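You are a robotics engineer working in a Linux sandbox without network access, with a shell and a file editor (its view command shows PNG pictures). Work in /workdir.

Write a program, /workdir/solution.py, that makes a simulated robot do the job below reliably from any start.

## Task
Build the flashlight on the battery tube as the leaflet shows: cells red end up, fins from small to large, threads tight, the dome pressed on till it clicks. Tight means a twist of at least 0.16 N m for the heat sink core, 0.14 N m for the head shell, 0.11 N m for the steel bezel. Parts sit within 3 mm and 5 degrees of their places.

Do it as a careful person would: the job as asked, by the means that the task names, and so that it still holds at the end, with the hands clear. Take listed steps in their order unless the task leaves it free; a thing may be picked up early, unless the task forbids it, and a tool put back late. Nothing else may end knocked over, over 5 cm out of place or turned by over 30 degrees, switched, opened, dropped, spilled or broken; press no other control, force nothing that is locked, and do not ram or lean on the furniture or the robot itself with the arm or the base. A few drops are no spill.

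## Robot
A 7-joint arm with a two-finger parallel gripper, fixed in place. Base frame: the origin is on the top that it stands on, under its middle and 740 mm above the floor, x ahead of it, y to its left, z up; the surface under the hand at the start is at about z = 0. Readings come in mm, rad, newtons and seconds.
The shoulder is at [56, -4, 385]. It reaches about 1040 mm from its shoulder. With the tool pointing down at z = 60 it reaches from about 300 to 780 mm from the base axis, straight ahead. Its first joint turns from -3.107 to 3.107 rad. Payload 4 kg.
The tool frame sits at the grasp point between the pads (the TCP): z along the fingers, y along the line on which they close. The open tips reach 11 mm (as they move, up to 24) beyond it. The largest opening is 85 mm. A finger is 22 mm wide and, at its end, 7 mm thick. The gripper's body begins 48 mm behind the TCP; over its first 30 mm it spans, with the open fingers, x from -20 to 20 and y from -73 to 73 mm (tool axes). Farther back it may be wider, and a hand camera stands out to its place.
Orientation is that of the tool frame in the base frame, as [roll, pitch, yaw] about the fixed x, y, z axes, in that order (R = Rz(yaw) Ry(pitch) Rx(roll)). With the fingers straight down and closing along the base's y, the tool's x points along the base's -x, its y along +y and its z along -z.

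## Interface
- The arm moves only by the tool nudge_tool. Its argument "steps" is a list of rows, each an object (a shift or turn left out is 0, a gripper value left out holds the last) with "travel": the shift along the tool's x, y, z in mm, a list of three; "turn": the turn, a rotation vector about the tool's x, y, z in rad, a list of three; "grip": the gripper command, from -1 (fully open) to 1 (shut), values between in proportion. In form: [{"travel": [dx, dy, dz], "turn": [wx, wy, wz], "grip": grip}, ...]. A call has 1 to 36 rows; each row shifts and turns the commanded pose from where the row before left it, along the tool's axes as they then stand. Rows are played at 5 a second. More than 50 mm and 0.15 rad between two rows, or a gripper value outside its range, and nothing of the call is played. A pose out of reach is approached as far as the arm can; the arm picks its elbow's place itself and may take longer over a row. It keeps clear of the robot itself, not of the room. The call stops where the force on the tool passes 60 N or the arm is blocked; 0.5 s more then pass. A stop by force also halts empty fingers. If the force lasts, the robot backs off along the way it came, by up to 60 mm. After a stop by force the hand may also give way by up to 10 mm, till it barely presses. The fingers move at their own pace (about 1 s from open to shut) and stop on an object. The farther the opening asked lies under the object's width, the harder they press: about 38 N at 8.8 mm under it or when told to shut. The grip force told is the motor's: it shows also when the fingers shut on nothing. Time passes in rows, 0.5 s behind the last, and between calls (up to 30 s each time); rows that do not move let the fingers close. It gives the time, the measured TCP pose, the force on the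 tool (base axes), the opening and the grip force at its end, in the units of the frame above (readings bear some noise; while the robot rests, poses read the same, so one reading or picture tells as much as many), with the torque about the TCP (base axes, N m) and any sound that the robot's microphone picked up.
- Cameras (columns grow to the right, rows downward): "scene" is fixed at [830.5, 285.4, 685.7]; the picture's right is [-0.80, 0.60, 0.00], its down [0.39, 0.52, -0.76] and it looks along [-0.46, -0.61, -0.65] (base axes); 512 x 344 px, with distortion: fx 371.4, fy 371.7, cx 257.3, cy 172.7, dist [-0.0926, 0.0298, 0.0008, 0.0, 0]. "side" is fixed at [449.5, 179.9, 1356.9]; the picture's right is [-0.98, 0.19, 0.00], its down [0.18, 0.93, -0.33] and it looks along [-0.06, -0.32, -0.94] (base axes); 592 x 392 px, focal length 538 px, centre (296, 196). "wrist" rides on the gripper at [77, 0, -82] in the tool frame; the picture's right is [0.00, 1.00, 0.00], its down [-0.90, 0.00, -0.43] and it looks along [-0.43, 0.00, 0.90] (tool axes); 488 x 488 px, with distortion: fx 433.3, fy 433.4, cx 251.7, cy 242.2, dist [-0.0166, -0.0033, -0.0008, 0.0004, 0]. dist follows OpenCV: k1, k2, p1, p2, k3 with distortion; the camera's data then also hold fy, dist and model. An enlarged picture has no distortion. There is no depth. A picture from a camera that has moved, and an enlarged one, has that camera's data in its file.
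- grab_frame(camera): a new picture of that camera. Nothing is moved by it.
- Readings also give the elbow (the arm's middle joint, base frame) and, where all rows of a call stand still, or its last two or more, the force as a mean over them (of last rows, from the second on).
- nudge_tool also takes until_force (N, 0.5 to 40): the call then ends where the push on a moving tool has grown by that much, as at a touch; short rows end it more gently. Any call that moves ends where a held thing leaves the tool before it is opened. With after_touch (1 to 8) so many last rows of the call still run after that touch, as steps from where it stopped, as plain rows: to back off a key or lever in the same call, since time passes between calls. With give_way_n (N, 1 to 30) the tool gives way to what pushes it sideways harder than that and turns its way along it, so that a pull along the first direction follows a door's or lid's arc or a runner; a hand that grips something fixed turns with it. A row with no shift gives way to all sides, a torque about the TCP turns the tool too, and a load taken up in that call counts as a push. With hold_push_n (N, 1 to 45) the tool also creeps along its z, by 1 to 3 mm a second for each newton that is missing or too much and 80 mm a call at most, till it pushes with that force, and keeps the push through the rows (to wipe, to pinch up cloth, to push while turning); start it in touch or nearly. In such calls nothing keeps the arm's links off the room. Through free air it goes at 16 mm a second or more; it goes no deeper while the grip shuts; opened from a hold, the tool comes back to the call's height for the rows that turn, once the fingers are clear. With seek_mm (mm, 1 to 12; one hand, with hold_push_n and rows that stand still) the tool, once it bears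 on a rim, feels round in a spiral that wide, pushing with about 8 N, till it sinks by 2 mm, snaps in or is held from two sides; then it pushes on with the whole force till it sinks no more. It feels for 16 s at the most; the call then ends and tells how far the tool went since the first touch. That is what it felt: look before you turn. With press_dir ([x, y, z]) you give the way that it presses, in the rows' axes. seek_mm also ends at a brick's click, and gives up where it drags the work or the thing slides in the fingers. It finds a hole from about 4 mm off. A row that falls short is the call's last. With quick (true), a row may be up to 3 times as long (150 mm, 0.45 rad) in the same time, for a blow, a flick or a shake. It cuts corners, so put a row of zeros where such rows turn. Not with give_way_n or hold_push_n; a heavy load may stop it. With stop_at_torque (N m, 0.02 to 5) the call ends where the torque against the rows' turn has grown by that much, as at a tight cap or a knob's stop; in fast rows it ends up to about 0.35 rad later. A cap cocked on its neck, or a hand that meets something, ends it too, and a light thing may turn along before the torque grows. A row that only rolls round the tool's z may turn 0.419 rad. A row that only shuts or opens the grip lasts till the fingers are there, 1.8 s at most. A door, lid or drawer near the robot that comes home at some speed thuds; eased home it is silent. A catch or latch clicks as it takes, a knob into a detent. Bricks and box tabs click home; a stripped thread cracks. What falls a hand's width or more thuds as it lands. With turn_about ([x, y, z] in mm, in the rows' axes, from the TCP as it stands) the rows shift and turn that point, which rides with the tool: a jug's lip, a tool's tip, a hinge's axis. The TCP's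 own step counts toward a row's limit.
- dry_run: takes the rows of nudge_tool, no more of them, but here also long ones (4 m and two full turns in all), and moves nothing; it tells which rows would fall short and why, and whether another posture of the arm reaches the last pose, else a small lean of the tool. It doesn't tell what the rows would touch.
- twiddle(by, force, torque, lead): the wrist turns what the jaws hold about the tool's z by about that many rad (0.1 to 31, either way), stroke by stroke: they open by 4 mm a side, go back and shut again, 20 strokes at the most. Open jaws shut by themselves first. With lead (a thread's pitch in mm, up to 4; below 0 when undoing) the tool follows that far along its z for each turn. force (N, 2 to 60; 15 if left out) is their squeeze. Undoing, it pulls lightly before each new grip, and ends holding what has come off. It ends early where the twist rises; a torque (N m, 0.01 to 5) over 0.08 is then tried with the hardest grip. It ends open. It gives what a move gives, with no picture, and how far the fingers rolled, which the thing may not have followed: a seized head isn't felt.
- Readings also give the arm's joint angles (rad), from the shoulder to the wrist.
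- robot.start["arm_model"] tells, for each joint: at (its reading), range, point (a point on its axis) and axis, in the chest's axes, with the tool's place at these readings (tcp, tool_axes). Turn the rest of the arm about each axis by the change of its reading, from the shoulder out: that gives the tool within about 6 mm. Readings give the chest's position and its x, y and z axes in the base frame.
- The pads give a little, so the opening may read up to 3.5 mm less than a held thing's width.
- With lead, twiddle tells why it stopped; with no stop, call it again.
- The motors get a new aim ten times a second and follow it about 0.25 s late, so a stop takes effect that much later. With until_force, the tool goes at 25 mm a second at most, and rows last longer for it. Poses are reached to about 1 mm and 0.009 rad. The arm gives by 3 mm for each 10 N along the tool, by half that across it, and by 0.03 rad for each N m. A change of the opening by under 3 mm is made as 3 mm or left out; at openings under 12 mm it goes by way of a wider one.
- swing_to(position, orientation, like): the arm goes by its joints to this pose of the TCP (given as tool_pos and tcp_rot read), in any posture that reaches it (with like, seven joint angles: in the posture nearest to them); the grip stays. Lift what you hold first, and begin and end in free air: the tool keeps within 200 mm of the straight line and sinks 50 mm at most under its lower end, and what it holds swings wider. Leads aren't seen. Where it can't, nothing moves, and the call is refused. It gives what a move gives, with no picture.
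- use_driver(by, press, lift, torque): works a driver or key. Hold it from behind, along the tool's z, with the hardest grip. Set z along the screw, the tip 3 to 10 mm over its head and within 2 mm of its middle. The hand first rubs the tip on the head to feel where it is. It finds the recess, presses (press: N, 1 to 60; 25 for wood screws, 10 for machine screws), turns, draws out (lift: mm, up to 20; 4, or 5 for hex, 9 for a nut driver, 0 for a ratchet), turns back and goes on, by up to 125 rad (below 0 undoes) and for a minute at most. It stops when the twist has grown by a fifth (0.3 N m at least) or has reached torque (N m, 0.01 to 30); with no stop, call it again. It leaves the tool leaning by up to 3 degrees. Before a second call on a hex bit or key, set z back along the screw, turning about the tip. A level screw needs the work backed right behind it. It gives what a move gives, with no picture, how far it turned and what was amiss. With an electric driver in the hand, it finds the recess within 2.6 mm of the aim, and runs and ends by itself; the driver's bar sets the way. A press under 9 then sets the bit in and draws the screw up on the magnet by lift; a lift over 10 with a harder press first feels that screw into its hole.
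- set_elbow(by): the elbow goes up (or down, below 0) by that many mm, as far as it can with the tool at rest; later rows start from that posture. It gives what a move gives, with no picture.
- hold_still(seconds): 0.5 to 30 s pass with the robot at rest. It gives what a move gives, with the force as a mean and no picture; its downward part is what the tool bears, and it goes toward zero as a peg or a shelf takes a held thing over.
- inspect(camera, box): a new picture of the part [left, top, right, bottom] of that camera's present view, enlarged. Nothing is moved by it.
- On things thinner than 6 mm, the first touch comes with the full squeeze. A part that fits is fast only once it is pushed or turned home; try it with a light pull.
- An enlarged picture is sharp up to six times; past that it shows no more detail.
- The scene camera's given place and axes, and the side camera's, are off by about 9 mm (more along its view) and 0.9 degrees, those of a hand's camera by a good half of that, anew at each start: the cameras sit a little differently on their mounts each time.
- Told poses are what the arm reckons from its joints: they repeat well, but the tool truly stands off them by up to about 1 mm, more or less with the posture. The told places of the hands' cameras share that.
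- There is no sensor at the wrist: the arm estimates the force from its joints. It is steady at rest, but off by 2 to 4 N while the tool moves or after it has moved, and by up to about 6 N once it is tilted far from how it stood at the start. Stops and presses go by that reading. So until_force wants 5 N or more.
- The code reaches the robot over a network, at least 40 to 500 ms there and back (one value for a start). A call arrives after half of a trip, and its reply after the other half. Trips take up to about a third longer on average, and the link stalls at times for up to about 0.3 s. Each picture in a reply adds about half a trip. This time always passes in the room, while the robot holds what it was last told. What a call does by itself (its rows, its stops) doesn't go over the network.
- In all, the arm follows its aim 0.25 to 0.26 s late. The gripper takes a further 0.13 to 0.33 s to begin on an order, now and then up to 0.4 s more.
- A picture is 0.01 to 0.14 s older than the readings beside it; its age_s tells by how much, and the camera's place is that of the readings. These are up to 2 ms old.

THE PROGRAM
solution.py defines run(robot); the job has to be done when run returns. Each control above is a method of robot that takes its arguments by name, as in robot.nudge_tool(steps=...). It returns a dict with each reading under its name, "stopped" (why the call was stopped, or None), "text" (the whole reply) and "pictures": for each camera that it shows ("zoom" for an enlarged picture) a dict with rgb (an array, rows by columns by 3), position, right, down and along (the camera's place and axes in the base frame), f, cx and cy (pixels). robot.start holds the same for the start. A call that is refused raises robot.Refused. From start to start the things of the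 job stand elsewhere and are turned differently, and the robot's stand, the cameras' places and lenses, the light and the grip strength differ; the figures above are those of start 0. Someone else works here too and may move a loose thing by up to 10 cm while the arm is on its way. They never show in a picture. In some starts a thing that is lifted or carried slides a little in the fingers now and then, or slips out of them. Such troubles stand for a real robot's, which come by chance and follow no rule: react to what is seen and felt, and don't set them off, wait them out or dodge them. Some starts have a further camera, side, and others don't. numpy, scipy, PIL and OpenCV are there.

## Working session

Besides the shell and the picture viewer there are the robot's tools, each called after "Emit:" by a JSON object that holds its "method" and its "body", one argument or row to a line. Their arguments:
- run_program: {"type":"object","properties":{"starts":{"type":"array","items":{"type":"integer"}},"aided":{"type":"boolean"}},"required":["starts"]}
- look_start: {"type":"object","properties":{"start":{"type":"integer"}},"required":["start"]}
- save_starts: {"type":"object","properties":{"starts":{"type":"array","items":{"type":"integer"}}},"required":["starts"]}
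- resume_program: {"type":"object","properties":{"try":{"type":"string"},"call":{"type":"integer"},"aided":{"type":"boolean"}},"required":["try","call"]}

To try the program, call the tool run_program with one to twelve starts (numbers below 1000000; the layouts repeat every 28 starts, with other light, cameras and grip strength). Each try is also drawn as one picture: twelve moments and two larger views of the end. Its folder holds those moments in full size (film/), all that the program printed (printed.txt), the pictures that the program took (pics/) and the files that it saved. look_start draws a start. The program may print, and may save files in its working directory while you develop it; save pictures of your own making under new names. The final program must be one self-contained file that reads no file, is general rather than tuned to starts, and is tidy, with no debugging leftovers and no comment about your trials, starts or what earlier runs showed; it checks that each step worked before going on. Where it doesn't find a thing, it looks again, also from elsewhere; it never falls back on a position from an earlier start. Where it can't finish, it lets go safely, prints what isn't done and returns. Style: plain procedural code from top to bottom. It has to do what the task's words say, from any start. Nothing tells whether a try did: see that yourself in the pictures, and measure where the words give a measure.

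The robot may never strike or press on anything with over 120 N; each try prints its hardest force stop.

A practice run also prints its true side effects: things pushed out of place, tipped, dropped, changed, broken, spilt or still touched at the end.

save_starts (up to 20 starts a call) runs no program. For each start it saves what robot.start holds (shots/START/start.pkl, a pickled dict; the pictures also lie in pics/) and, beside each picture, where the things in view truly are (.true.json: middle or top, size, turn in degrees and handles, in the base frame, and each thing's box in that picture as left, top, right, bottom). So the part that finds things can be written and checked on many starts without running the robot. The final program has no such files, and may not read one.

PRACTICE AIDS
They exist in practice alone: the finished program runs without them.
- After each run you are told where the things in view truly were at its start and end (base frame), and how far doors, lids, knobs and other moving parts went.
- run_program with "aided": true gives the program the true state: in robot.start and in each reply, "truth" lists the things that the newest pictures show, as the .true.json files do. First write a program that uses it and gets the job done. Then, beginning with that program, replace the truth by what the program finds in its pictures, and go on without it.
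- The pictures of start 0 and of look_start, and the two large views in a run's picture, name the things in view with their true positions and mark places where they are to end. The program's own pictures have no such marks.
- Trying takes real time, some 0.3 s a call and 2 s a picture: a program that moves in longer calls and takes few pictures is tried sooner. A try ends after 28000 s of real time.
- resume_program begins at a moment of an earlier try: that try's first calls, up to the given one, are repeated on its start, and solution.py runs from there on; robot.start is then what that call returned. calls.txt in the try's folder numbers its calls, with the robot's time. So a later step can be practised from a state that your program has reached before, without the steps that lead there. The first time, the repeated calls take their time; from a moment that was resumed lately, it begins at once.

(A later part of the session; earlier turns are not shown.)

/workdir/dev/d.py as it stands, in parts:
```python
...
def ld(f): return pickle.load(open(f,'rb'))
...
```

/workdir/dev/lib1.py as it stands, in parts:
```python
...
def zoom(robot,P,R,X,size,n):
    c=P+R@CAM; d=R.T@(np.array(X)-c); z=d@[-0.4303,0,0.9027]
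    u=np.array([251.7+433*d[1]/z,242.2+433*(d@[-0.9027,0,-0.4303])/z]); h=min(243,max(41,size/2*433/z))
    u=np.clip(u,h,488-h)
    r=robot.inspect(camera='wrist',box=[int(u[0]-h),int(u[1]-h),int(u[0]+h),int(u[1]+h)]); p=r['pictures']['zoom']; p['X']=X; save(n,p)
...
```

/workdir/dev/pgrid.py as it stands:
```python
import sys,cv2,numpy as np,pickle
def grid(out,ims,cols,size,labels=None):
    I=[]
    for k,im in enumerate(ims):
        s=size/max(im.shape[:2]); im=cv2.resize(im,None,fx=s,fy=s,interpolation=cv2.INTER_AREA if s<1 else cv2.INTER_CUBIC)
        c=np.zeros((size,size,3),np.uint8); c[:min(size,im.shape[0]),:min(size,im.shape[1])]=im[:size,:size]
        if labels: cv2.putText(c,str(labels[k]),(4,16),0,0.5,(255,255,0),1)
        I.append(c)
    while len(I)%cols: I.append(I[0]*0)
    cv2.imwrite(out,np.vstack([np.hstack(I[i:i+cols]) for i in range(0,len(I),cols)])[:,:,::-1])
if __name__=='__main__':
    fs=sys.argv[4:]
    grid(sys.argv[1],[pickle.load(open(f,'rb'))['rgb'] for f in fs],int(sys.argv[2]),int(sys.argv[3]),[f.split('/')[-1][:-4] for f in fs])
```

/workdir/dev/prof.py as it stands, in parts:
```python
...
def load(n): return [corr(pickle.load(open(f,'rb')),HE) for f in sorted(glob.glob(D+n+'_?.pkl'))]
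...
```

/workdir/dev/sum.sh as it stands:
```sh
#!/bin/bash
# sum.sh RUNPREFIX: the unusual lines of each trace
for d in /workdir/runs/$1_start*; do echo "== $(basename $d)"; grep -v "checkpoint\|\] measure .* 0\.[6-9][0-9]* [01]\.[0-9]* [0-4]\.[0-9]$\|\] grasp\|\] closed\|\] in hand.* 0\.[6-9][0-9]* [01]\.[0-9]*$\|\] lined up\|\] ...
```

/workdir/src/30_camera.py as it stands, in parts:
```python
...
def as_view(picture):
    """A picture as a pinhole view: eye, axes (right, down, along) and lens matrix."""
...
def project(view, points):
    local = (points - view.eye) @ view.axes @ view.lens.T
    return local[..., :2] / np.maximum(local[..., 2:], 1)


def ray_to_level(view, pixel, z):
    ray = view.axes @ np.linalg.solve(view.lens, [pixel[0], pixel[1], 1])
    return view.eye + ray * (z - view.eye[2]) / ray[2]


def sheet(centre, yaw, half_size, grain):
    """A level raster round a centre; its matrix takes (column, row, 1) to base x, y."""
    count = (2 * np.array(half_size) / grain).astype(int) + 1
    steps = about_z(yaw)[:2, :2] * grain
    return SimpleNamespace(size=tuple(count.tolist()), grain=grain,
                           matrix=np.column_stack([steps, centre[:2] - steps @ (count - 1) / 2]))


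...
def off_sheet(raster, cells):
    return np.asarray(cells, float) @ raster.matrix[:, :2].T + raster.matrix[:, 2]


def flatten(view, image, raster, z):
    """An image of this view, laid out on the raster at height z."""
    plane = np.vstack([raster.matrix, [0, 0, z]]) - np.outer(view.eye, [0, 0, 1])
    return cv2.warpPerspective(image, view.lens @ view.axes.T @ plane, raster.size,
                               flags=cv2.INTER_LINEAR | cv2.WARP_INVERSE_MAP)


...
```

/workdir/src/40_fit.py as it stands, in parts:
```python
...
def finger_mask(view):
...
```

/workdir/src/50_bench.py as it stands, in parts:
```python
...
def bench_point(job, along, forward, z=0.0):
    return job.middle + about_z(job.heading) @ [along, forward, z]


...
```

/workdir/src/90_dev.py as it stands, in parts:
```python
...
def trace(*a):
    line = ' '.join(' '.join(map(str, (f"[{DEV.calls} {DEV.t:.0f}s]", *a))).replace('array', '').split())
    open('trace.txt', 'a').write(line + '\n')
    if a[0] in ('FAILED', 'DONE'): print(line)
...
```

View /workdir/dev/a.png

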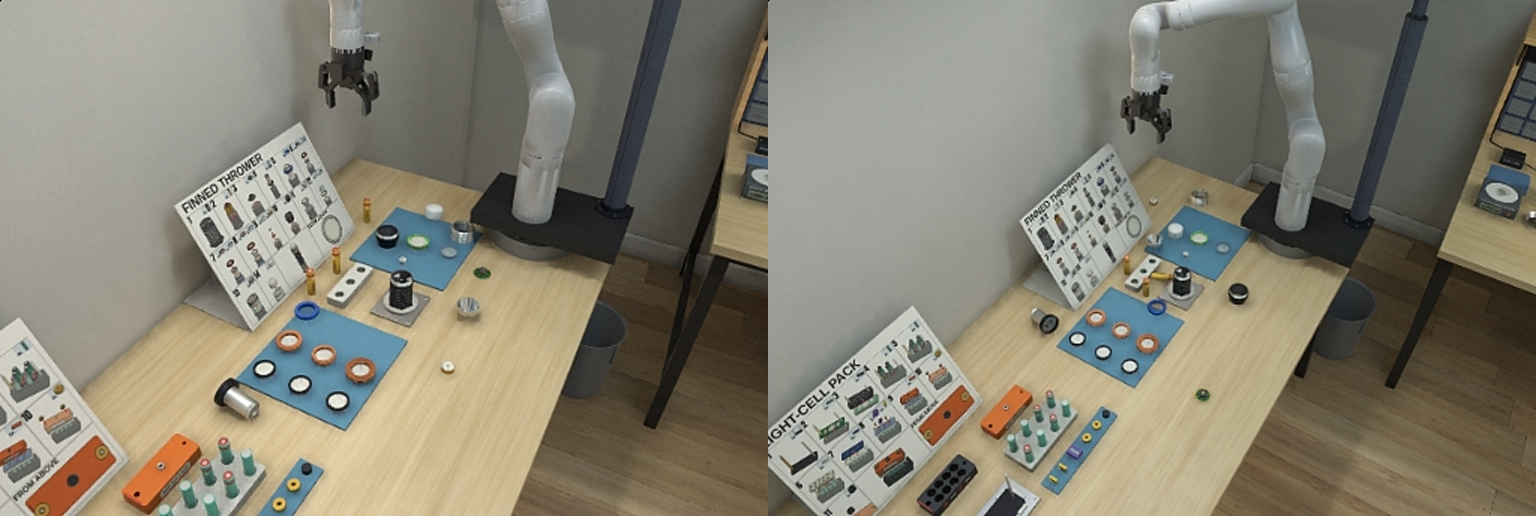

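```bash
cd /workdir; cat dev/d.py | head -40; cat > /tmp/v.py <<'E'
from d import *
T=[]
for s in (1,8,19,20,25,13):
    st=pickle.load(open(f'/workdir/shots/{s}/start.pkl','rb'))
    v=as_view(st['pictures']['scene']); c=project(v,np.array([20,0,50.])).astype(int)
    im=cv2.copyMakeBorder(v.rgb,100,100,100,100,0)[c[1]+100-50:c[1]+100+50,c[0]+100-62:c[0]+100+63]
    im=cv2.resize(im,None,fx=4,fy=4,interpolation=cv2.INTER_CUBIC)
    for z,col in ((0,(255,0,0)),(60,(0,255,0))):
        P=project(v,np.array([[125,-115,z],[125,115,z],[-5,115,z],[-5,-115,z.__float__()]]))
        cv2.polylines(im,[((P-c+[62,50]+.5)*4).astype(np.int32)],True,col,1)
    T.append(im)
cv2.imwrite('/workdir/dev/a.png',np.vstack([np.hstack(T[:3]),np.hstack(T[3:])])[...,::-1])
E
cp /tmp/v.py dev/v.py; dev/py dev/v.py
```

```text
import sys,glob,pickle,time,json; sys.path.insert(0,'/workdir/dev'); sys.path.insert(0,'/workdir')
from solution import *
import solution as S
from pgrid import grid
HE=np.array([2.81,1.33,-11.7,*np.radians([-0.055,-0.019,-0.073])])
def old(n,d='runs/011_start12/',he=HE):
    out=[]
    for f in sorted(glob.glob('/workdir/'+d+n+'_?.pkl')):
        v=as_view(pickle.load(open(f,'rb'))); rot=v.told[1]@CAMERA_AXES.T; v.tool=(v.told[0]-rot@[77,0,-82.],rot); v.opening=85
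        v.eye,v.axes=remount(v.told,he); v.balance=np.zeros(2); out.append(v)
    return out
def overlay(v,shape,pose,solids=(),size=400,span=None,col=(255,0,255)):
    c=project(v,pose[0]+pose[1]*shape.height/2); half=(span or 2.5*np.hypot(shape.radius,shape.height/2))/2*pixels_per_mm(v,pose[0])
    k=size/(2*half); M=np.array([[k,0,size/2-k*c[0]],[0,k,size/2-k*c[1]]])
    im=cv2.warpAffine(v.rgb,M,(size,size),flags=cv2.INTER_CUBIC)
    p,_=contour(v,shape,pose,solids)
    for u in (project(v,p)@M[:,:2].T+M[:,2] if col else []): cv2.circle(im,(int(u[0]*16),int(u[1]*16)),14,col,-1,cv2.LINE_AA,4)
    return im
def tilt(a): return np.degrees(angle_between(a,UP))
def ld(f): return pickle.load(open(f,'rb'))
NAMES={'yellow cell':'cell','driver board':'board','dimmer ring':'dimmer','spacer ring':'spacer','small copper fin':'small fin','medium copper fin':'medium fin','large copper fin':'large fin','led pill':'pill','centring ring':'centring ring','reflector':'reflector','glow gasket':'gasket','domed lens':'lens','heat sink core':'core'}
def truth(s):
    out={}
    for f in glob.glob(f'/workdir/shots/{s%28}/pics/*.true.json'):
        T=json.load(open(f)); T=T if isinstance(T,list) else T.get('things',T)
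        for t in T:
            if t.get('name') in NAMES: out[(NAMES[t['name']],tuple(t.get('middle') or t.get('centre') or t.get('center') or t.get('pos')))]=t
    return out
def surveys():
    return {int(f.split('start')[1].split('/')[0]):f for f in sorted(glob.glob('/workdir/runs/*/survey.pkl')) if f>'/workdir/runs/012'}
def lsurvey(f):
    job,V,pads=ld(f)
    for v in V: v.maps={}
    job.balance[:]=colour_cast(V); job.ground=sheet(job.middle,job.heading,(720,420),2)
    return job,V,pads
def state(run,k):
    import zlib
    t,c,st=pickle.loads(zlib.decompress(open(f'/workdir/runs/{run}/state_{k:02d}.bin','rb').read())); job=SimpleNamespace(**st)
    for i in job.loose+job.built: i.shape=SHAPES[i.shape]
    return job
```

View /workdir/dev/a.png

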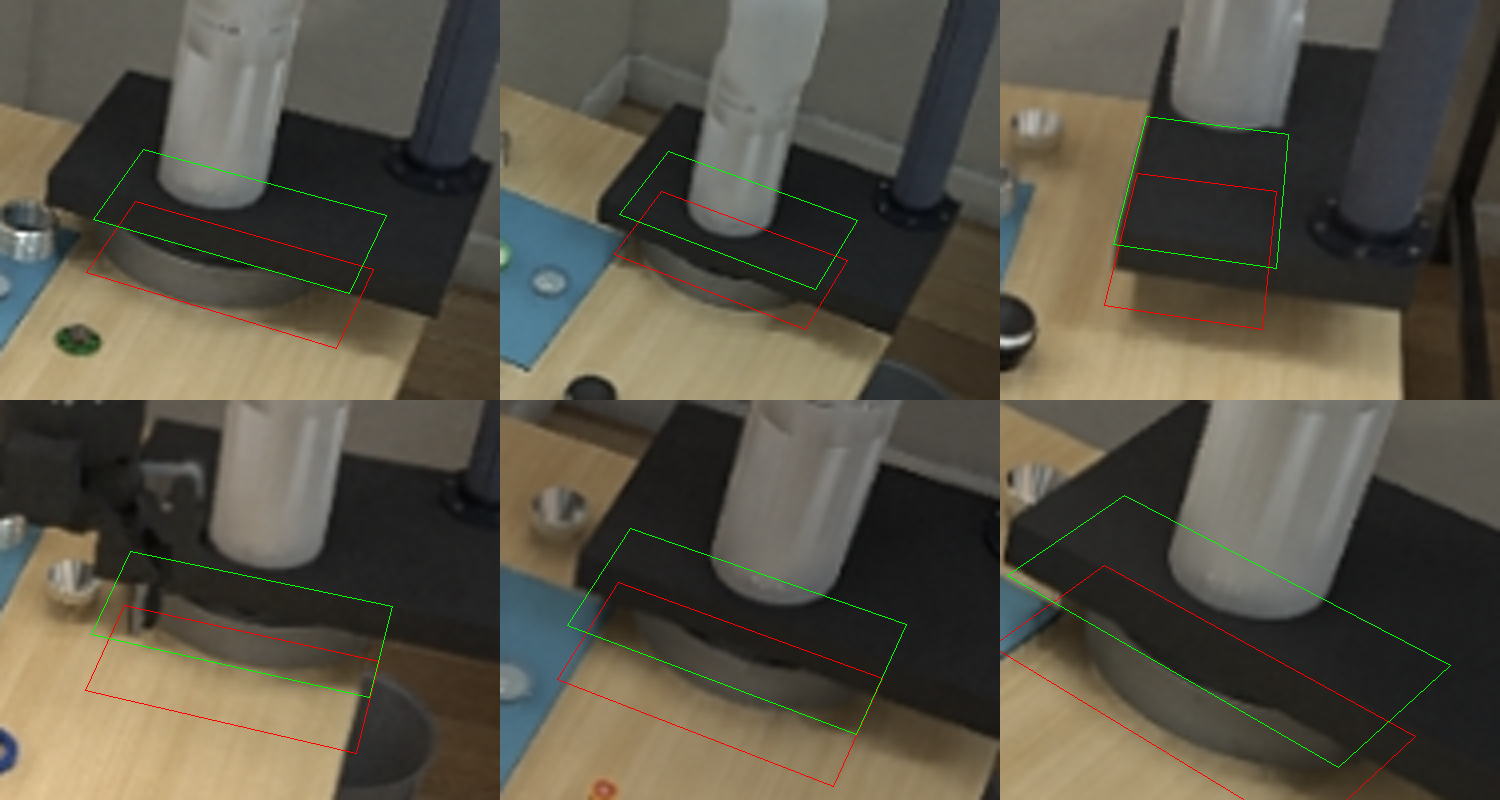

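```bash
cd /workdir; cat > dev/v.py <<'E'
from d import *
T=[]
for s,pts in ((1,[(48,176),(128,72),(490,163),(445,290)]),(8,[(98,200),(175,102),(460,200),(398,305)]),(19,[(116,243),(172,30),(415,285)]),(25,[(78,155)]),(13,[(8,125)])):
    st=pickle.load(open(f'/workdir/shots/{s}/start.pkl','rb'))
    v=as_view(st['pictures']['scene']); c=project(v,np.array([20,0,50.])).astype(int)
    print(s,[ray_to_level(v,np.array(p)/4-.5+c-[62,50],100).round().tolist() for p in pts])
for s in (1,8,19,20,25,13):
    st=pickle.load(open(f'/workdir/shots/{s}/start.pkl','rb'))
    v=as_view(st['pictures']['scene']); c=project(v,np.array([20,0,50.])).astype(int)
    im=cv2.copyMakeBorder(v.rgb,100,100,100,100,0)[c[1]+100-50:c[1]+100+50,c[0]+100-62:c[0]+100+63]
    im=cv2.resize(im,None,fx=4,fy=4,interpolation=cv2.INTER_CUBIC); im=(255*(im/255.)**.6).astype(np.uint8)
    for z,col in ((70,(255,0,0)),(100,(0,255,0))):
        P=project(v,np.array([[125,-130,z],[125,215,z],[-75,215,z],[-75,-130,z.__float__()]]))
        cv2.polylines(im,[((P-c+[62,50]+.5)*4).astype(np.int32)],True,col,1)
    T.append(im)
cv2.imwrite('/workdir/dev/a.png',np.vstack([np.hstack(T[:3]),np.hstack(T[3:])])[...,::-1])
E
dev/py dev/v.py
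```

```text
1 [[137.0, -158.0, 100.0], [-68.0, -158.0, 100.0], [-70.0, 183.0, 100.0], [139.0, 188.0, 100.0]]
8 [[159.0, -130.0, 100.0], [-46.0, -130.0, 100.0], [-48.0, 207.0, 100.0], [146.0, 204.0, 100.0]]
19 [[119.0, 177.0, 100.0], [118.0, -221.0, 100.0], [-99.0, 175.0, 100.0]]
25 [[91.0, -127.0, 100.0]]
13 [[130.0, -120.0, 100.0]]
```

View /workdir/dev/a.png

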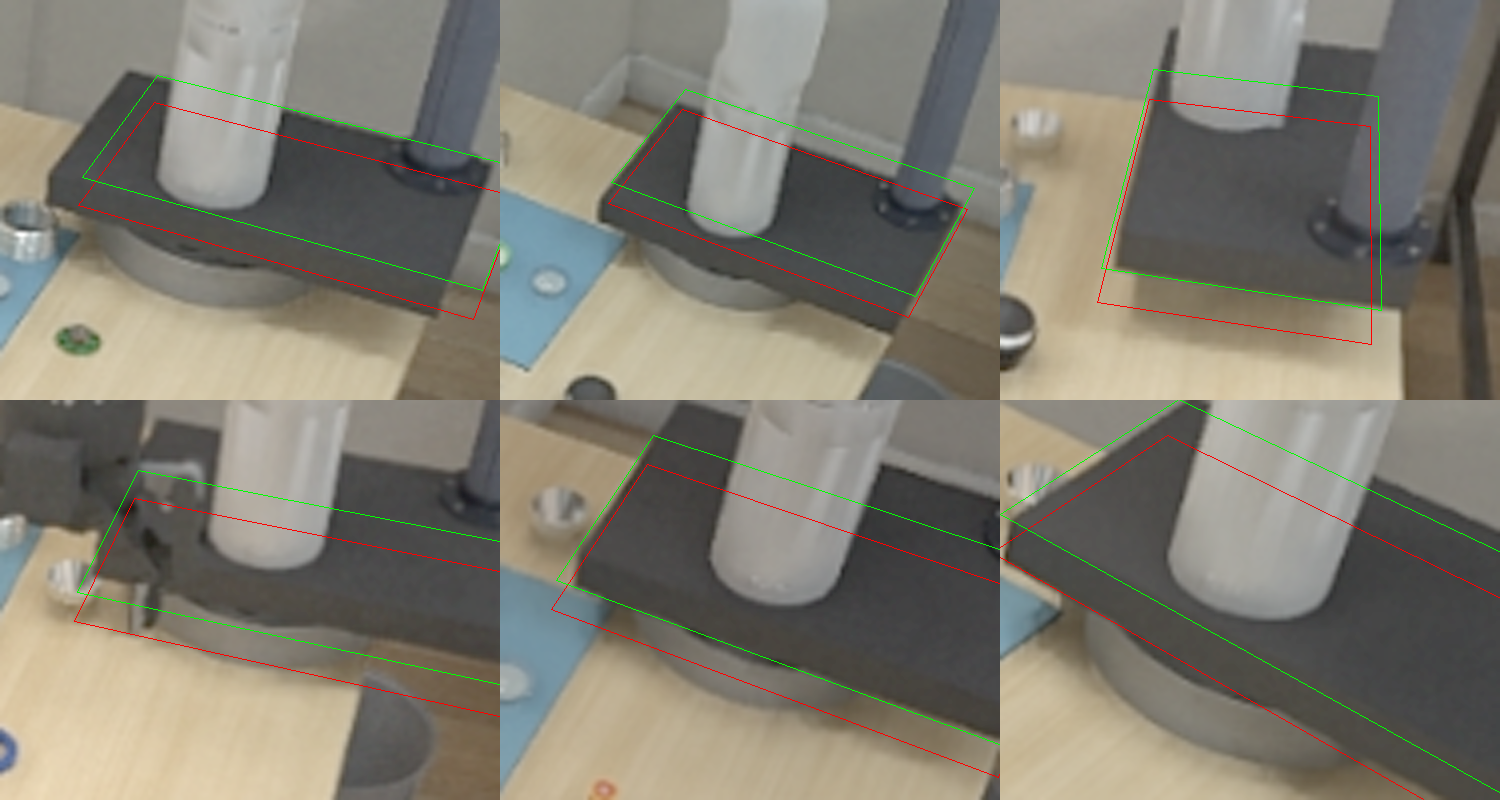

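```bash
cd /workdir; cat > dev/v.py <<'E'
from d import *
T=[]
C=np.array([125,-150,100.])
for f in sorted(glob.glob('/workdir/runs/033*/survey_*.pkl'))+sorted(glob.glob('/workdir/runs/035*/survey_*.pkl')):
    if int(f.split('_')[-1][:-4])>130: continue
    job,V=ld(f)
    V=[v for v in V if (np.abs(project(v,C)-244)<235).all()]
    print(f,len(V))
    for v in V[:1]:
        im=(255*(v.rgb/255.)**.6).astype(np.uint8).copy()
        for z,col in ((70,(255,0,0)),(100,(0,255,0))):
            P=project(v,np.array([[125,50,z],[125,-150,z],[-75,-150,z*1.]]))
            cv2.polylines(im,[P.astype(np.int32)],False,col,1)
        cv2.putText(im,f.split('/')[3],(5,20),0,.6,(255,255,0),2)
        T.append(cv2.resize(im,(375,375)))
T=T[:8]; T+=[T[0]*0]*(8-len(T))
cv2.imwrite('/workdir/dev/a.png',np.vstack([np.hstack(T[:4]),np.hstack(T[4:])])[...,::-1])
E
dev/py dev/v.py
```

```text
/workdir/runs/033_start1/survey_79.pkl 4
/workdir/runs/033_start10/survey_82.pkl 0
/workdir/runs/033_start17/survey_72.pkl 2
/workdir/runs/033_start2/survey_83.pkl 2
/workdir/runs/033_start20/survey_80.pkl 3
/workdir/runs/033_start4/survey_80.pkl 2
/workdir/runs/033_start5/survey_119.pkl 2
/workdir/runs/033_start8/survey_80.pkl 4
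/workdir/runs/035_start10/survey_79.pkl 0
/workdir/runs/035_start20/survey_79.pkl 3
/workdir/runs/035_start5/survey_119.pkl 2
```

View /workdir/dev/a.png

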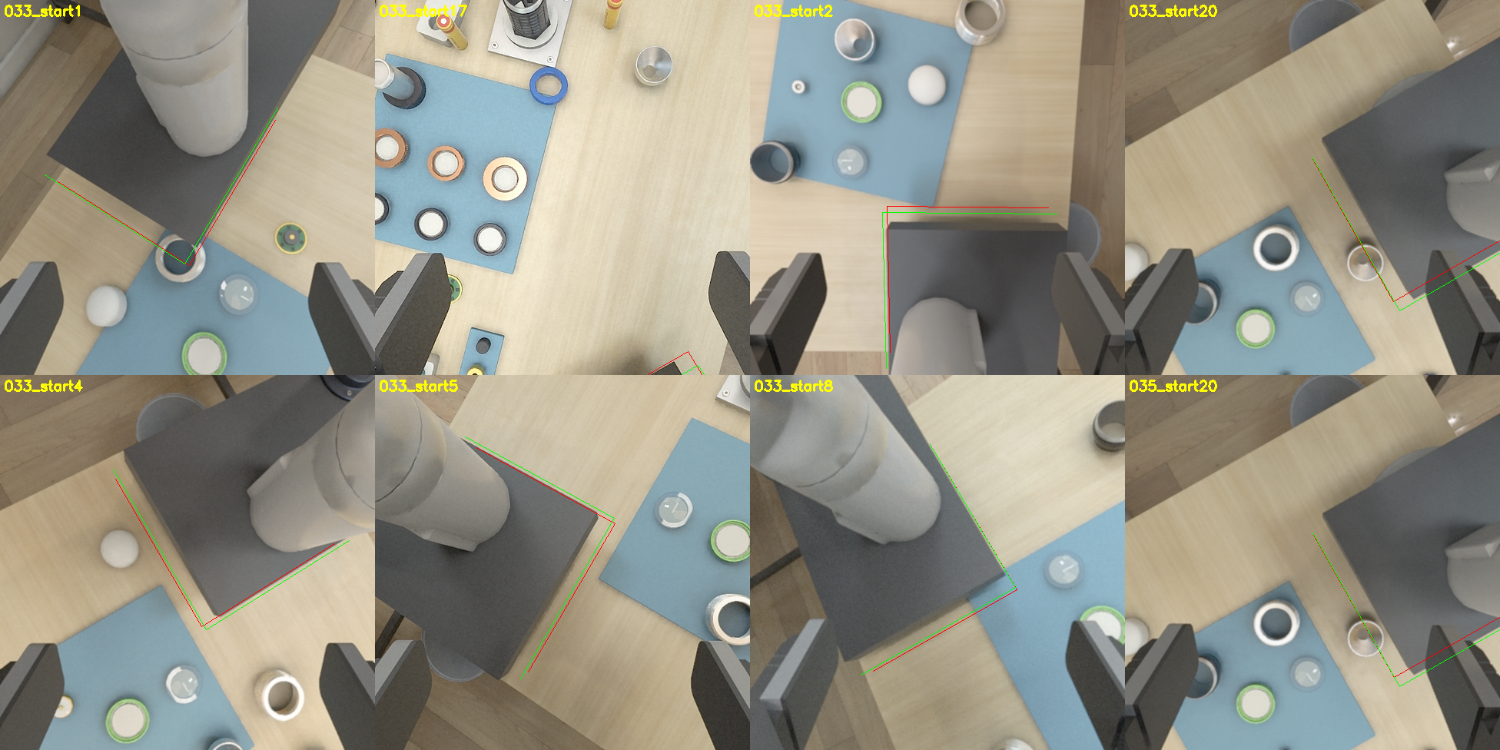

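```bash
cd /workdir; cat > dev/v.py <<'E'
from d import *
T=[]
for f,px in (('033_start8/survey_80',(253,199)),('033_start5/survey_119',(222,142)),('033_start1/survey_79',(187,252))):
    job,V=ld(f'/workdir/runs/{f}.pkl'); C=np.array([125,-150,100.]); V=[v for v in V if (np.abs(project(v,C)-244)<235).all()]
    print(ray_to_level(V[0],np.array(px)*488/375,100))
for f in sorted(glob.glob('/workdir/runs/033*/survey_*.pkl')):
    if int(f.split('_')[-1][:-4])>130: continue
    job,V=ld(f)
    R=sheet(bench_point(job,0,-200),job.heading,(375,187),2)
    acc=np.zeros((R.size[1],R.size[0],3)); best=np.full(R.size[::-1],1e9)
    yy,xx=np.indices(R.size[::-1]); P=off_sheet(R,np.stack([xx,yy],-1))
    for v in V:
        v.maps={}
        ok=flatten(v,np.uint8(1-finger_mask(v)),R,0)>0; d=np.linalg.norm(P-v.eye[:2],axis=-1); m=ok&(d<best)
        acc[m]=flatten(v,v.rgb,R,0)[m]; best[m]=d[m]
    im=acc.astype(np.uint8)
    for a in range(-300,301,100): cv2.line(im,(int((a+375)/2),0),(int((a+375)/2),200),(255,0,0),1)
    for a in (-300,-200,-100): cv2.line(im,(0,int((a+387)/2)),(400,int((a+387)/2)),(255,0,0),1)
    cv2.putText(im,f.split('/')[3],(5,20),0,.6,(255,255,0),2); T.append(im)
cv2.imwrite('/workdir/dev/a.png',np.vstack([np.hstack(T[:4]),np.hstack(T[4:8])])[...,::-1])
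E
dev/py dev/v.py; ls runs/*/survey*.pkl | wc -l; ls runs/*/survey.pkl | tr '\n' ' '
```

```text
[ 121.   -131.57  100.  ]
[ 116.96 -132.84  100.  ]
[ 120.25 -138.36  100.  ]
58
runs/010_start0/survey.pkl runs/010_start12/survey.pkl runs/012_start4/survey.pkl runs/013_start10/survey.pkl runs/014_start14/survey.pkl runs/014_start17/survey.pkl runs/014_start19/survey.pkl runs/014_start20/survey.pkl runs/014_start23/survey.pkl runs/014_start8/survey.pkl 
```

View /workdir/dev/a.png

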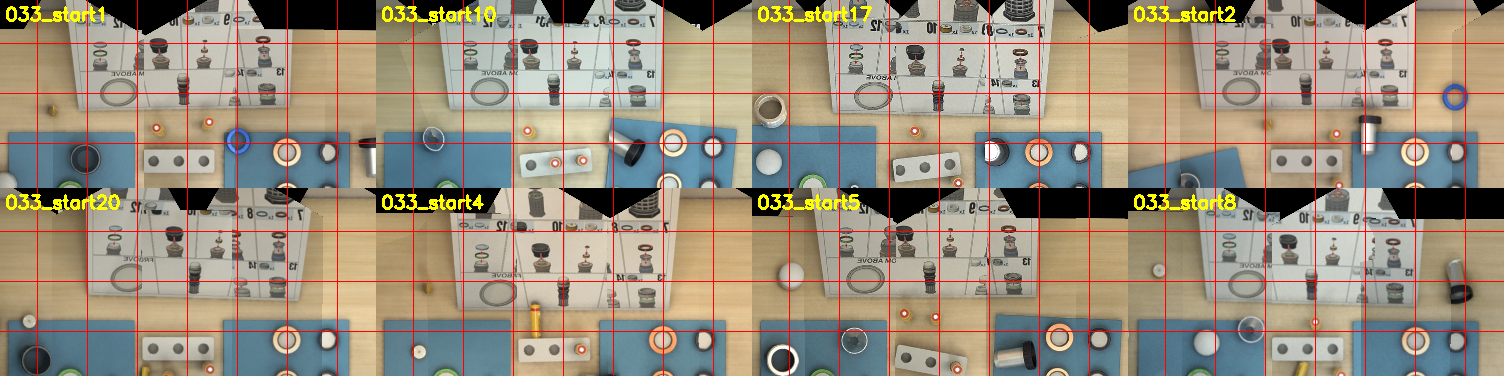

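```bash
cd /workdir; f() { sed -n "/\[$2 /,/\[$3 /p" runs/033_start$1/trace.txt | sed 's/stopped in row \([0-9]*\): the force on the tool changed.*got/TOUCH \1/; s/; the commanded pose is now the measured one//' | grep -v "nudge_tool None" | cut -c1-150; }; f 1 "55[0-9]" "58[5-9]"; echo; dev/sum.sh 033 170 | awk '/^== /{p=($2=="033_start5"||$2=="033_start17"||$2=="033_start10")} p' | sed 's/stopped in row \([0-9]*\): the force on the tool changed.*/TOUCH \1/; s/; the commanded pose is now the measured one//' | grep -v "gasket\|whisk" | cut -c1-130 | head -70
```

```text
[550 1018s] lowered medium fin True [-0.17 -0.27 0.45] 0.45360118536324023
[553 1021s] seat medium fin [ 0.24 -0.19 0.63] [-0.02 0. 1. ] 0.79 0.97
[553 1021s] ---- checkpoint 10 spacer cpu 46
[557 1027s] measure spacer 0.88 0.86 1.5
[557 1027s] grasp spacer (([ 699.19, -314.53, 14. ]), ([0., 0., 1.])) [ 0. 3.14 0. 62. ] None
[561 1035s] closed 43.7 44 [-0.09 0.03 0.17]
[566 1042s] in hand spacer [-0.35 -0.01 -0.13] [ 0.01 -0. -1. ] 0.78 0.72
[571 1047s] lined up spacer [ 0.05 -0.58 5.83] [ 0. -0.01 1. ]
[572 1051s] lowered spacer True [ 0.28 -0.9 16.33] 16.32828323152637
[573 1068s] sought [ 2.12 -1.69 14.23] 14.228463716913382
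[578 1073s] in hand spacer [ 0.54 -0.21 0.53] [ 0.07 -0. -1. ] 0.34 0.46
[578 1073s] in hand spacer [-2.05 -0.14 -0.96] [ 0.41 0.04 -0.91] 0.85 0.62
[580 1076s] posture True [-0.07 0. -0.09 -0. -0.95 0.05 0.97] 0
[583 1081s] in hand spacer [ 0. -0.06 0.08] [ 0.41 0.04 -0.91] 0.82 0.5
[585 1085s] stood spacer (([ 539.26, -261.12, 10.9 ]), ([-0., -0., 1.])) [ 538.56 -261.39 6. ]

== 033_start10
[89 131s] stock [('cell', 0.23), ('cell', 0.22)] 20
[165 242s] measure core 0.68 0.8 5.4
[180 268s] stood core (([372.58, 72.67, 0.47]), ([-0., -0., 1.])) [372.27 72.22 0. ]
[195 291s] missed None [-0.3 -0.2 0.57]
[199 295s] measure core 0.03 0.0 1.9
[199 295s] measure core 0.06 0.0 6.9
[199 295s] search core [374.6 70.2 35.5]
[443 850s] stood reflector (([462.19, 102.26, -0.2 ]), ([0., 0., 1.])) [462.22 102.37 0. ]
[477 909s] ! nudge_tool stopped in row 3: the held thing left the tool [] [1.0, 0.8, -0.9]
[536 985s] ! nudge_tool stopped in row 3: the held thing left the tool [] [1.0, 0.2, -0.6]
[667 1164s] stood bezel (([492.43, 102.69, 0.44]), ([ 0., -0., 1.])) [492.22 102.42 0. ]
[714 1345s] stood dome (([462.64, 102.28, 0.14]), ([-0., -0., 1.])) [462.22 102.37 0. ]
[747 1397s] DONE
== 033_start17
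[79 130s] stock [] 20
[235 510s] sought [-0.81 -1. 40.51] 40.513383142374835
[241 516s] in hand spacer [ 0.28 -0.01 0.33] [ 0.06 -0. -1. ] 0.36 0.56
[247 526s] stood spacer (([485.2 , -98.33, 10.02]), ([-0., 0., 1.])) [484.4 -98.44 6. ]
[266 561s] ! nudge_tool stopped in row 2: it sank and bears again, or is held from two sides [] [-0.2, 0.4, 1.7] time: 561.2 t
[266 561s] sought [-0.14 -0.34 -0.02] -0.02053964340308312
[306 621s] ! nudge_tool stopped in row 4: the held thing left the tool ['heard: thud'] [0.6, 2.1, -1.3]
[306 621s] fell short [497.2 -8.1 164.9] [ 582.74 -195.42 222.1 ] [-0.01 0.63 0.02 1.86 -0.02 0.65 0.04] [-0.36 0.75 0. 1.35 -0. 1
[307 623s] search spacer [497.2 -8.1 164.9]
[326 652s] FAILED , line 1450, in fit_part fetch(job, name, missing_near) ~~~~~^^^^^^^^^^^^^^^^^^^^^^^^^ File "solution.py", line 
== 033_start5
[127 210s] stock [('shell', 0.23)] 20
[212 352s] measure core 0.63 0.79 5.6
[223 373s] in hand core [-0.62 0.19 -0.08] [-0.71 0. -0.71] 0.51 0.43
[223 373s] in hand core [-0.66 0.22 -0.07] [-0.71 -0. -0.71] 0.5 0.43
[223 373s] in hand core [-1.24 0.19 0.68] [-0.73 0. -0.68] 0.49 0.41
[225 378s] stood core (([ 477.1 , -101.46, 1.02]), ([-0. , 0.01, 1. ])) [ 477.13 -101.3 0. ]
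[289 606s] sought [ 4.05 -2.95 0.4 ] 0.40283076415957453
[364 732s] ! nudge_tool stopped in row 1: the held thing left the tool [] [0.5, -1.5, 0.4]
[365 733s] missed None [-0.61 -0.28 0.36]
[374 748s] missed None [0.59 0.04 0.46]
[383 764s] ! nudge_tool stopped in row 1: the held thing left the tool [] [1.3, -1.5, 1.6]
[384 765s] missed None [ 0.17 -0.41 1.68]
[387 769s] measure spacer 0.66 0.66 5.7
[392 778s] missed None [0.25 0.32 0.34]
[403 796s] missed None [ 0.61 -0.02 0.66]
[413 812s] missed None [0.5 0.08 0.36]
[420 822s] measure spacer 0.55 0.71 3.7
[425 831s] missed None [ 0.1 -0.32 0.36]
[434 844s] missed None [-0.42 -0.19 -0.36]
[541 1017s] in hand shell [-0.04 0.04 0.1 ] [ 0. 0. -1.] 0.58 0.74
[541 1017s] in hand shell [-0.04 0.03 0.1 ] [ 0. 0. -1.] 0.58 0.74
[541 1017s] in hand shell [-0.04 0.01 0.13] [ 0. 0. -1.] 0.58 0.74
[789 1613s] DONE
```

```bash
cd /workdir; f() { sed -n "/\[$2 /,/\[$3 /p" runs/033_start$1/trace.txt | sed 's/stopped in row \([0-9]*\): the force on the tool changed.*got/TOUCH \1/; s/; the commanded pose is now the measured one//' | grep -v "nudge_tool None" | cut -c1-140; }; f 5 "28[0-9]" "29[2-9]"; f 5 "35[0-9]" "39[2-9]"; f 17 "22[0-9]" "23[5-9]"; f 10 "180" "199"; dev/py dev/fits.py -s250 033_start1 566 578 583 + 033_start17 225-241 + 033_start5 290-295 355-390 + 033_start10 181-199
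```

```text
[281 573s] closed 43.7 44 [ 0.06 -0.51 -0.31]
[286 580s] in hand spacer [0.54 0.15 0.66] [ 0.14 0. -0.99] 0.8 0.72
[287 582s] lined up spacer [ 0.05 -0.36 10.8 ] [-0. 0. 1.]
[288 586s] lowered spacer True [ 0.03 -0.25 36.2 ] 36.20399076251999
[289 606s] sought [ 4.05 -2.95 0.4 ] 0.40283076415957453
[292 610s] seat spacer [-0.5 0.29 0.27] [ 0.02 -0.02 1. ] 0.84 0.71
[352 708s] lined up medium fin [ 0.16 -0.04 5.69] [-0. -0. 1.]
[353 714s] lowered medium fin True [ 0.46 -0.04 0.69] 0.6909430119115996
[356 717s] seat medium fin [ 0.54 -0.03 0.83] [-0. 0. 1.] 0.79 0.99
[356 717s] ---- checkpoint 10 spacer cpu 28
[360 724s] measure spacer 0.9 0.87 0.9
[360 724s] grasp spacer (([ 737.88, -366.06, 14. ]), ([0., 0., 1.])) [ 0.8 3.14 0.24 62. ] None
[364 732s] ! nudge_tool stopped in row 1: the held thing left the tool [] [0.5, -1.5, 0.4]
[364 732s] closed 35.1 44 [-0.51 -0.28 0.66]
[365 733s] missed None [-0.61 -0.28 0.36]
[369 738s] measure spacer 0.62 0.74 3.9
[369 738s] grasp spacer (([ 740.88, -363.91, 14. ]), ([0., 0., 1.])) [ 0.85 2.62 0.24 62. ] None
[373 746s] closed 35.1 44 [-0.21 -0.26 0.66]
[374 748s] missed None [0.59 0.04 0.46]
[379 755s] measure spacer 0.77 0.86 3.1
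[379 755s] grasp spacer (([ 742.01, -361.82, 11.7 ]), ([0.13, 0.03, 0.99])) [ 0.86 3.67 0.24 62. ] None
[383 764s] ! nudge_tool stopped in row 1: the held thing left the tool [] [1.3, -1.5, 1.6]
[383 764s] closed 32.8 44 [ 0.17 -1.21 2.48]
[384 765s] missed None [ 0.17 -0.41 1.68]
[386 769s] posture True [ 0.07 -0.04 0.23 0.1 -0.29 -0.07 0.15] 19
[387 769s] measure spacer 0.66 0.66 5.7
[387 769s] grasp spacer (([ 738.61, -357.99, 14. ]), ([0., 0., 1.])) [ 3.44 2.62 0.38 62. ] None
[391 776s] closed 35.1 44 [-0.45 -2.28 1.34]
[392 778s] missed None [0.25 0.32 0.34]
[222 471s] measure spacer 0.86 0.84 0.8
[222 471s] grasp spacer (([470.98, 116.25, 14. ]), ([0., 0., 1.])) [ 0. 3.14 0. 62. ] None
[226 478s] closed 44.1 44 [ 0.02 0.05 -0.13]
[232 486s] in hand spacer [-0.18 0.25 -0.02] [ 0.01 -0. -1. ] 0.77 0.8
[233 488s] lined up spacer [-0.14 0.41 9.31] [-0. -0. 1.]
[234 492s] lowered spacer True [ 0.35 -0.23 41.01] 41.01364958374876
[180 268s] stood core (([372.58, 72.67, 0.47]), ([-0., -0., 1.])) [372.27 72.22 0. ]
[187 280s] posture False [ 0.54 0.05 0.7 0.02 -0.42 0.06 0.46] 0
[190 283s] measure core 0.83 0.36 3.3
[190 283s] grasp core (([374.6, 70.2, 0. ]), ([0., 0., 1.])) [ 0. 3.14 0. 52. ] None
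[194 289s] closed 25.5 34 [-0.3 -0.2 0.67]
[195 291s] missed None [-0.3 -0.2 0.57]
[199 295s] measure core 0.03 0.0 1.9
```

View /workdir/dev/a.png

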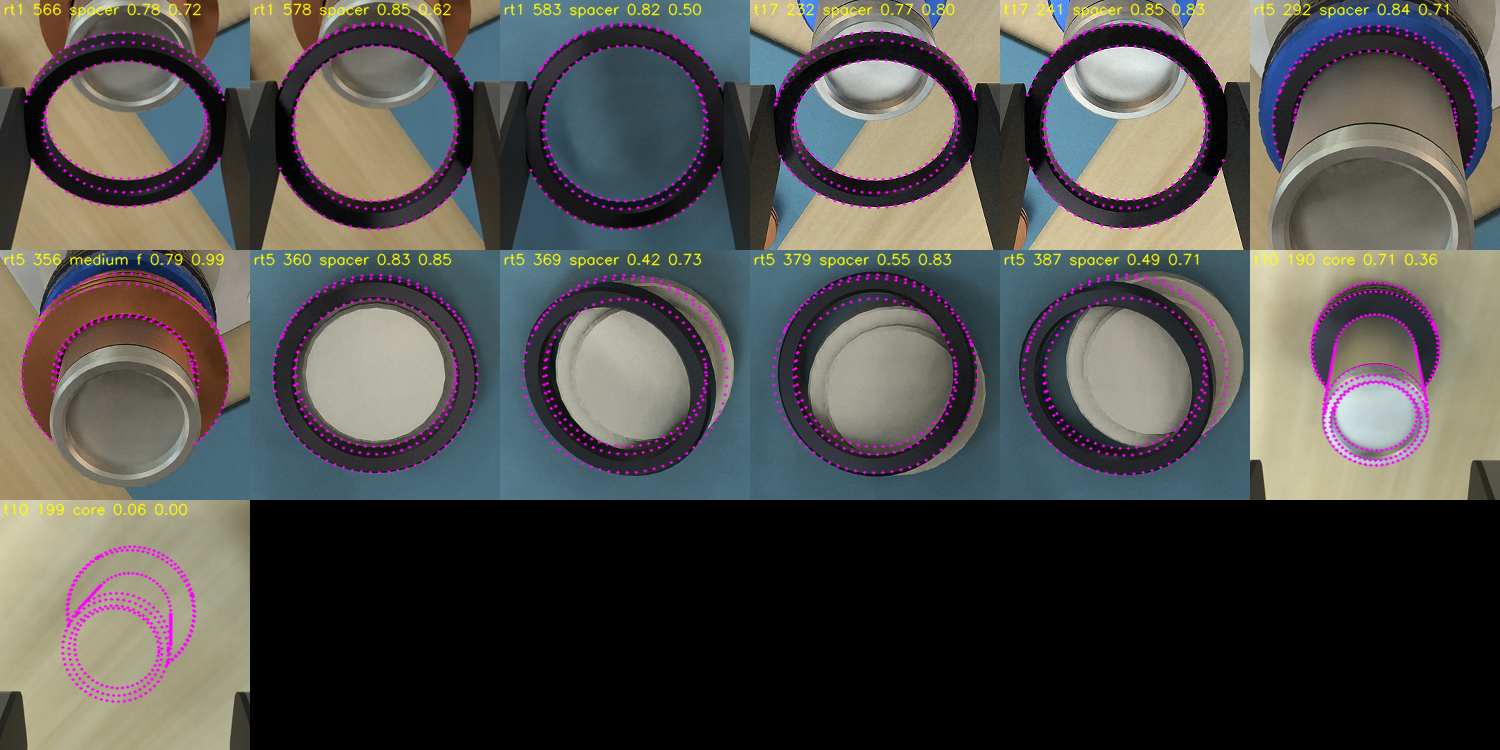

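```bash
cd /workdir; grep -h pockets runs/033*/trace.txt | cut -c1-70 | awk '{printf "%s %.3f %.2f %.2f | ", $1,$4,$5,$6} END{print ""}'; ls runs/033_start4/pics | tail -8; cat > dev/v.py <<'E'
import cv2,glob,numpy as np,re
T=[]
for s in (4,1,8,10):
    calls=[int(l.split()[0][1:]) for l in open(f'/workdir/runs/033_start{s}/trace.txt') if 'pockets' in l and 'FAILED' not in l]
    fs=sorted(glob.glob(f'/workdir/runs/033_start{s}/pics/*.png'))
    print(s,calls,len(fs),[f.split('/')[-1] for f in fs[20:27]])
    T+=[cv2.resize(cv2.imread(f),(250,250)) for f in fs[21:24]]
cv2.imwrite('/workdir/dev/a.png',np.vstack([np.hstack(T[:6]),np.hstack(T[6:])]))
E
python3 dev/v.py
```

```text
[83 0.058 0.91 0.00 | [85 0.019 0.93 0.00 | [87 0.107 0.99 0.00 | [85 0.022 0.15 3.14 | [87 0.030 0.17 3.14 | [89 0.293 0.00 3.14 | [75 0.004 -0.87 2.36 | [77 0.007 -1.00 2.36 | [79 0.293 -0.78 2.36 | [87 0.005 -0.93 -0.00 | [89 0.003 -0.99 -0.00 | [92 0.291 1.04 -0.00 | [83 0.002 -0.73 -0.00 | [86 0.003 0.66 -0.00 | [88 0.292 -1.04 -0.00 | [84 0.003 -0.93 -0.00 | [86 0.003 -0.88 -0.00 | [88 0.004 -0.79 -0.00 | [88 0.000 0.00 0.00 | [123 0.075 0.94 0.00 | [125 0.056 0.96 0.00 | [127 0.296 1.05 0.00 | [84 0.137 0.94 -0.00 | 
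099_zoom.json
099_zoom.png
104_zoom.json
104_zoom.png
106_zoom.json
106_zoom.png
109_zoom.json
109_zoom.png
4 [84, 86, 88] 28 ['087_zoom.png', '090_zoom.png', '093_zoom.png', '096_zoom.png', '099_zoom.png', '104_zoom.png', '106_zoom.png']
1 [83, 85, 87] 160 ['083_zoom.png', '085_zoom.png', '090_zoom.png', '097_zoom.png', '1007_zoom.png', '1011_zoom.png', '1013_zoom.png']
8 [84] 101 ['087_zoom.png', '089_zoom.png', '092_zoom.png', '096_zoom.png', '101_zoom.png', '106_zoom.png', '115_zoom.png']
10 [85, 87, 89] 129 ['087_zoom.png', '090_zoom.png', '094_zoom.png', '096_zoom.png', '100_zoom.png', '104_zoom.png', '106_zoom.png']
```

View /workdir/dev/a.png

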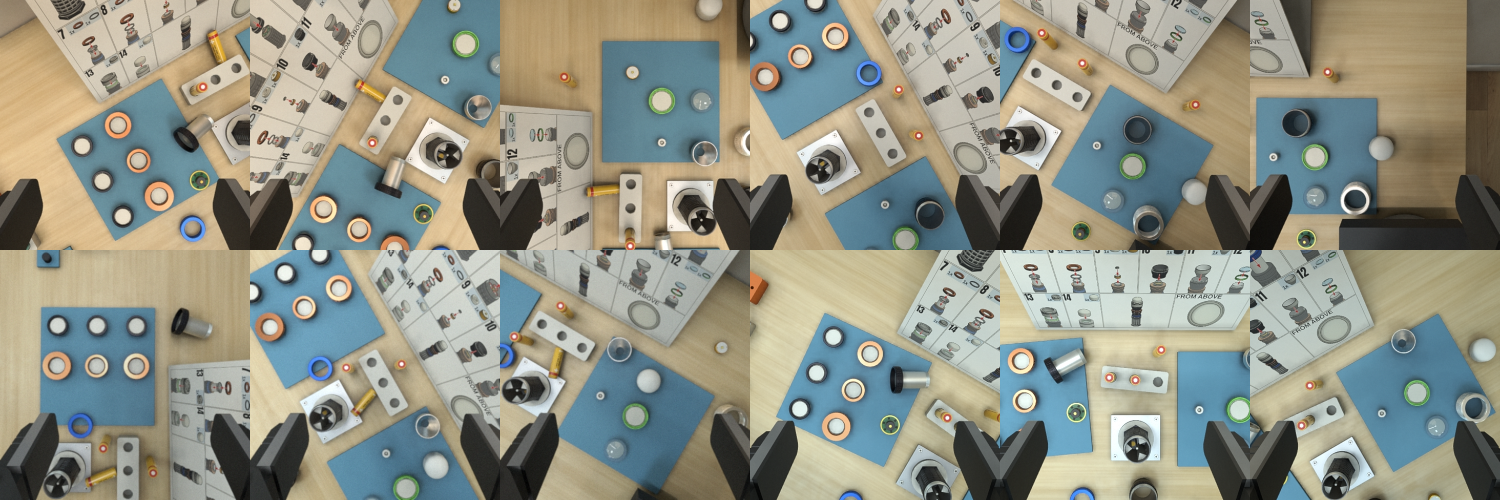

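```bash
cd /workdir; cat > dev/v.py <<'E'
import cv2,glob,numpy as np,re
T=[]
for s in (4,1,10,5):
    fs=sorted(glob.glob(f'/workdir/runs/033_start{s}/pics/*zoom.png'),key=lambda f:int(f.split('/')[-1].split('_')[0]))
    n=[l for l in open(f'/workdir/runs/033_start{s}/log.txt') if ' inspect ' in l]
    calls=[int(l.split()[0][1:]) for l in open(f'/workdir/runs/033_start{s}/trace.txt') if 'pockets' in l and 'FAILED' not in l]
    idx=[i for i,l in enumerate(n) if int(l.split()[0]) in calls]
    T+=[cv2.resize(cv2.imread(fs[i]),(250,250)) for i in idx]
cv2.imwrite('/workdir/dev/a.png',np.vstack([np.hstack(T[:6]),np.hstack(T[6:])]))
E
python3 dev/v.py
```

```text
(no output)
```

View /workdir/dev/a.png

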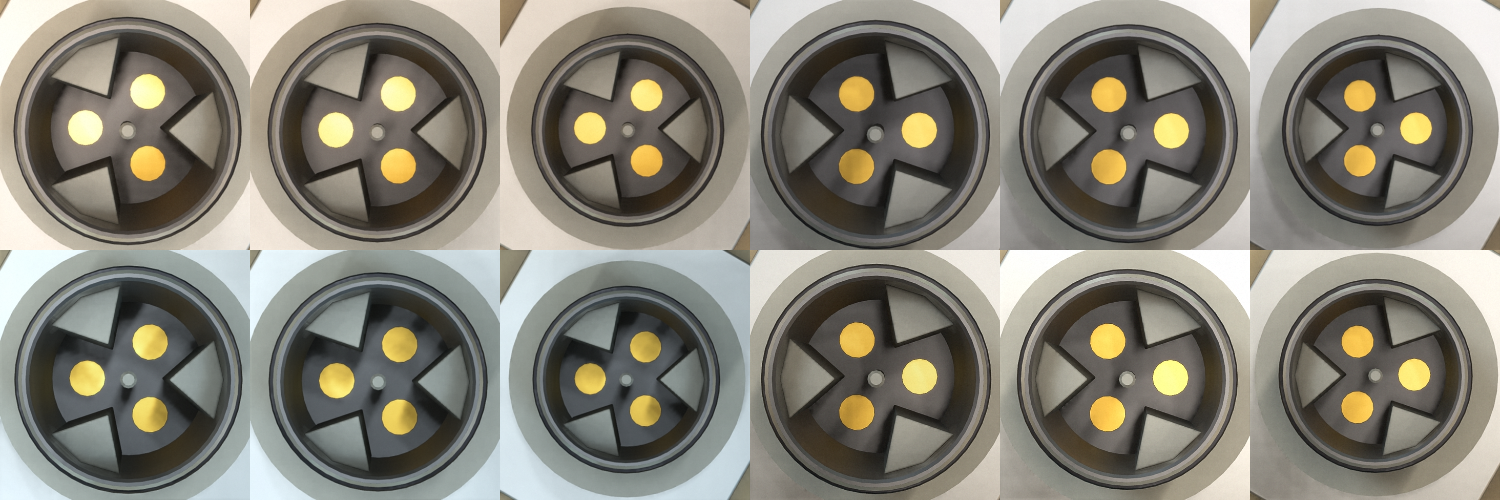

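```bash
cd /workdir; cat > dev/v.py <<'E'
from d import *
T=[]
for f,c,r in (('033_start5/fit_0387',(737.88,-366.06),(21,22)),('033_start5/fit_0369',(737.88,-366.06),(21,22)),('033_start1/fit_0804',(185.1,-150.8),(17,18))):
    name,v,prior,fit,sol=ld(f'/workdir/runs/{f}.pkl')
    R=sheet(np.array(c),0,(30,30),0.12); im=flatten(v,v.rgb,R,14).copy()
    for q in r: cv2.circle(im,(250,250),int(q/0.12),(255,0,0),1)
    T.append(im[:500,:500])
job,V=ld('/workdir/runs/033_start1/survey_79.pkl')
cv2.imwrite('/workdir/dev/a.png',np.hstack(T)[...,::-1])
E
dev/py dev/v.py; grep -h "grasp \(spacer\|lens\|centring\|.*fin\)" -A1 runs/03[0-3]*/trace.txt | grep -v "^--" | paste - - | sed 's/.*grasp \([a-z ]*\) ((.*)) \[ *[0-9.]* *[0-9.]* *\([-0-9.]*\).*closed \([0-9.]*\) \([0-9.]*\).*/\1 \2 \3 \4/' | grep -v grasp | awk '{n=NF; k=$1" "$(n-2); t[k]++; if ($(n-1)<$n-3) b[k]++} END{for(k in t) print k, t[k], b[k]+0}' | sort | tr '\n' ';'
```

```text
centring 0. 6 0;large 0. 7 0;lens -0.12 2 0;lens -0.24 2 1;lens -0.38 1 0;lens 0. 1 0;lens 0.24 1 0;medium 0. 7 0;small 0. 7 0;spacer 0. 21 0;spacer 0.12 2 0;spacer 0.24 6 5;spacer 0.38 1 1;
```

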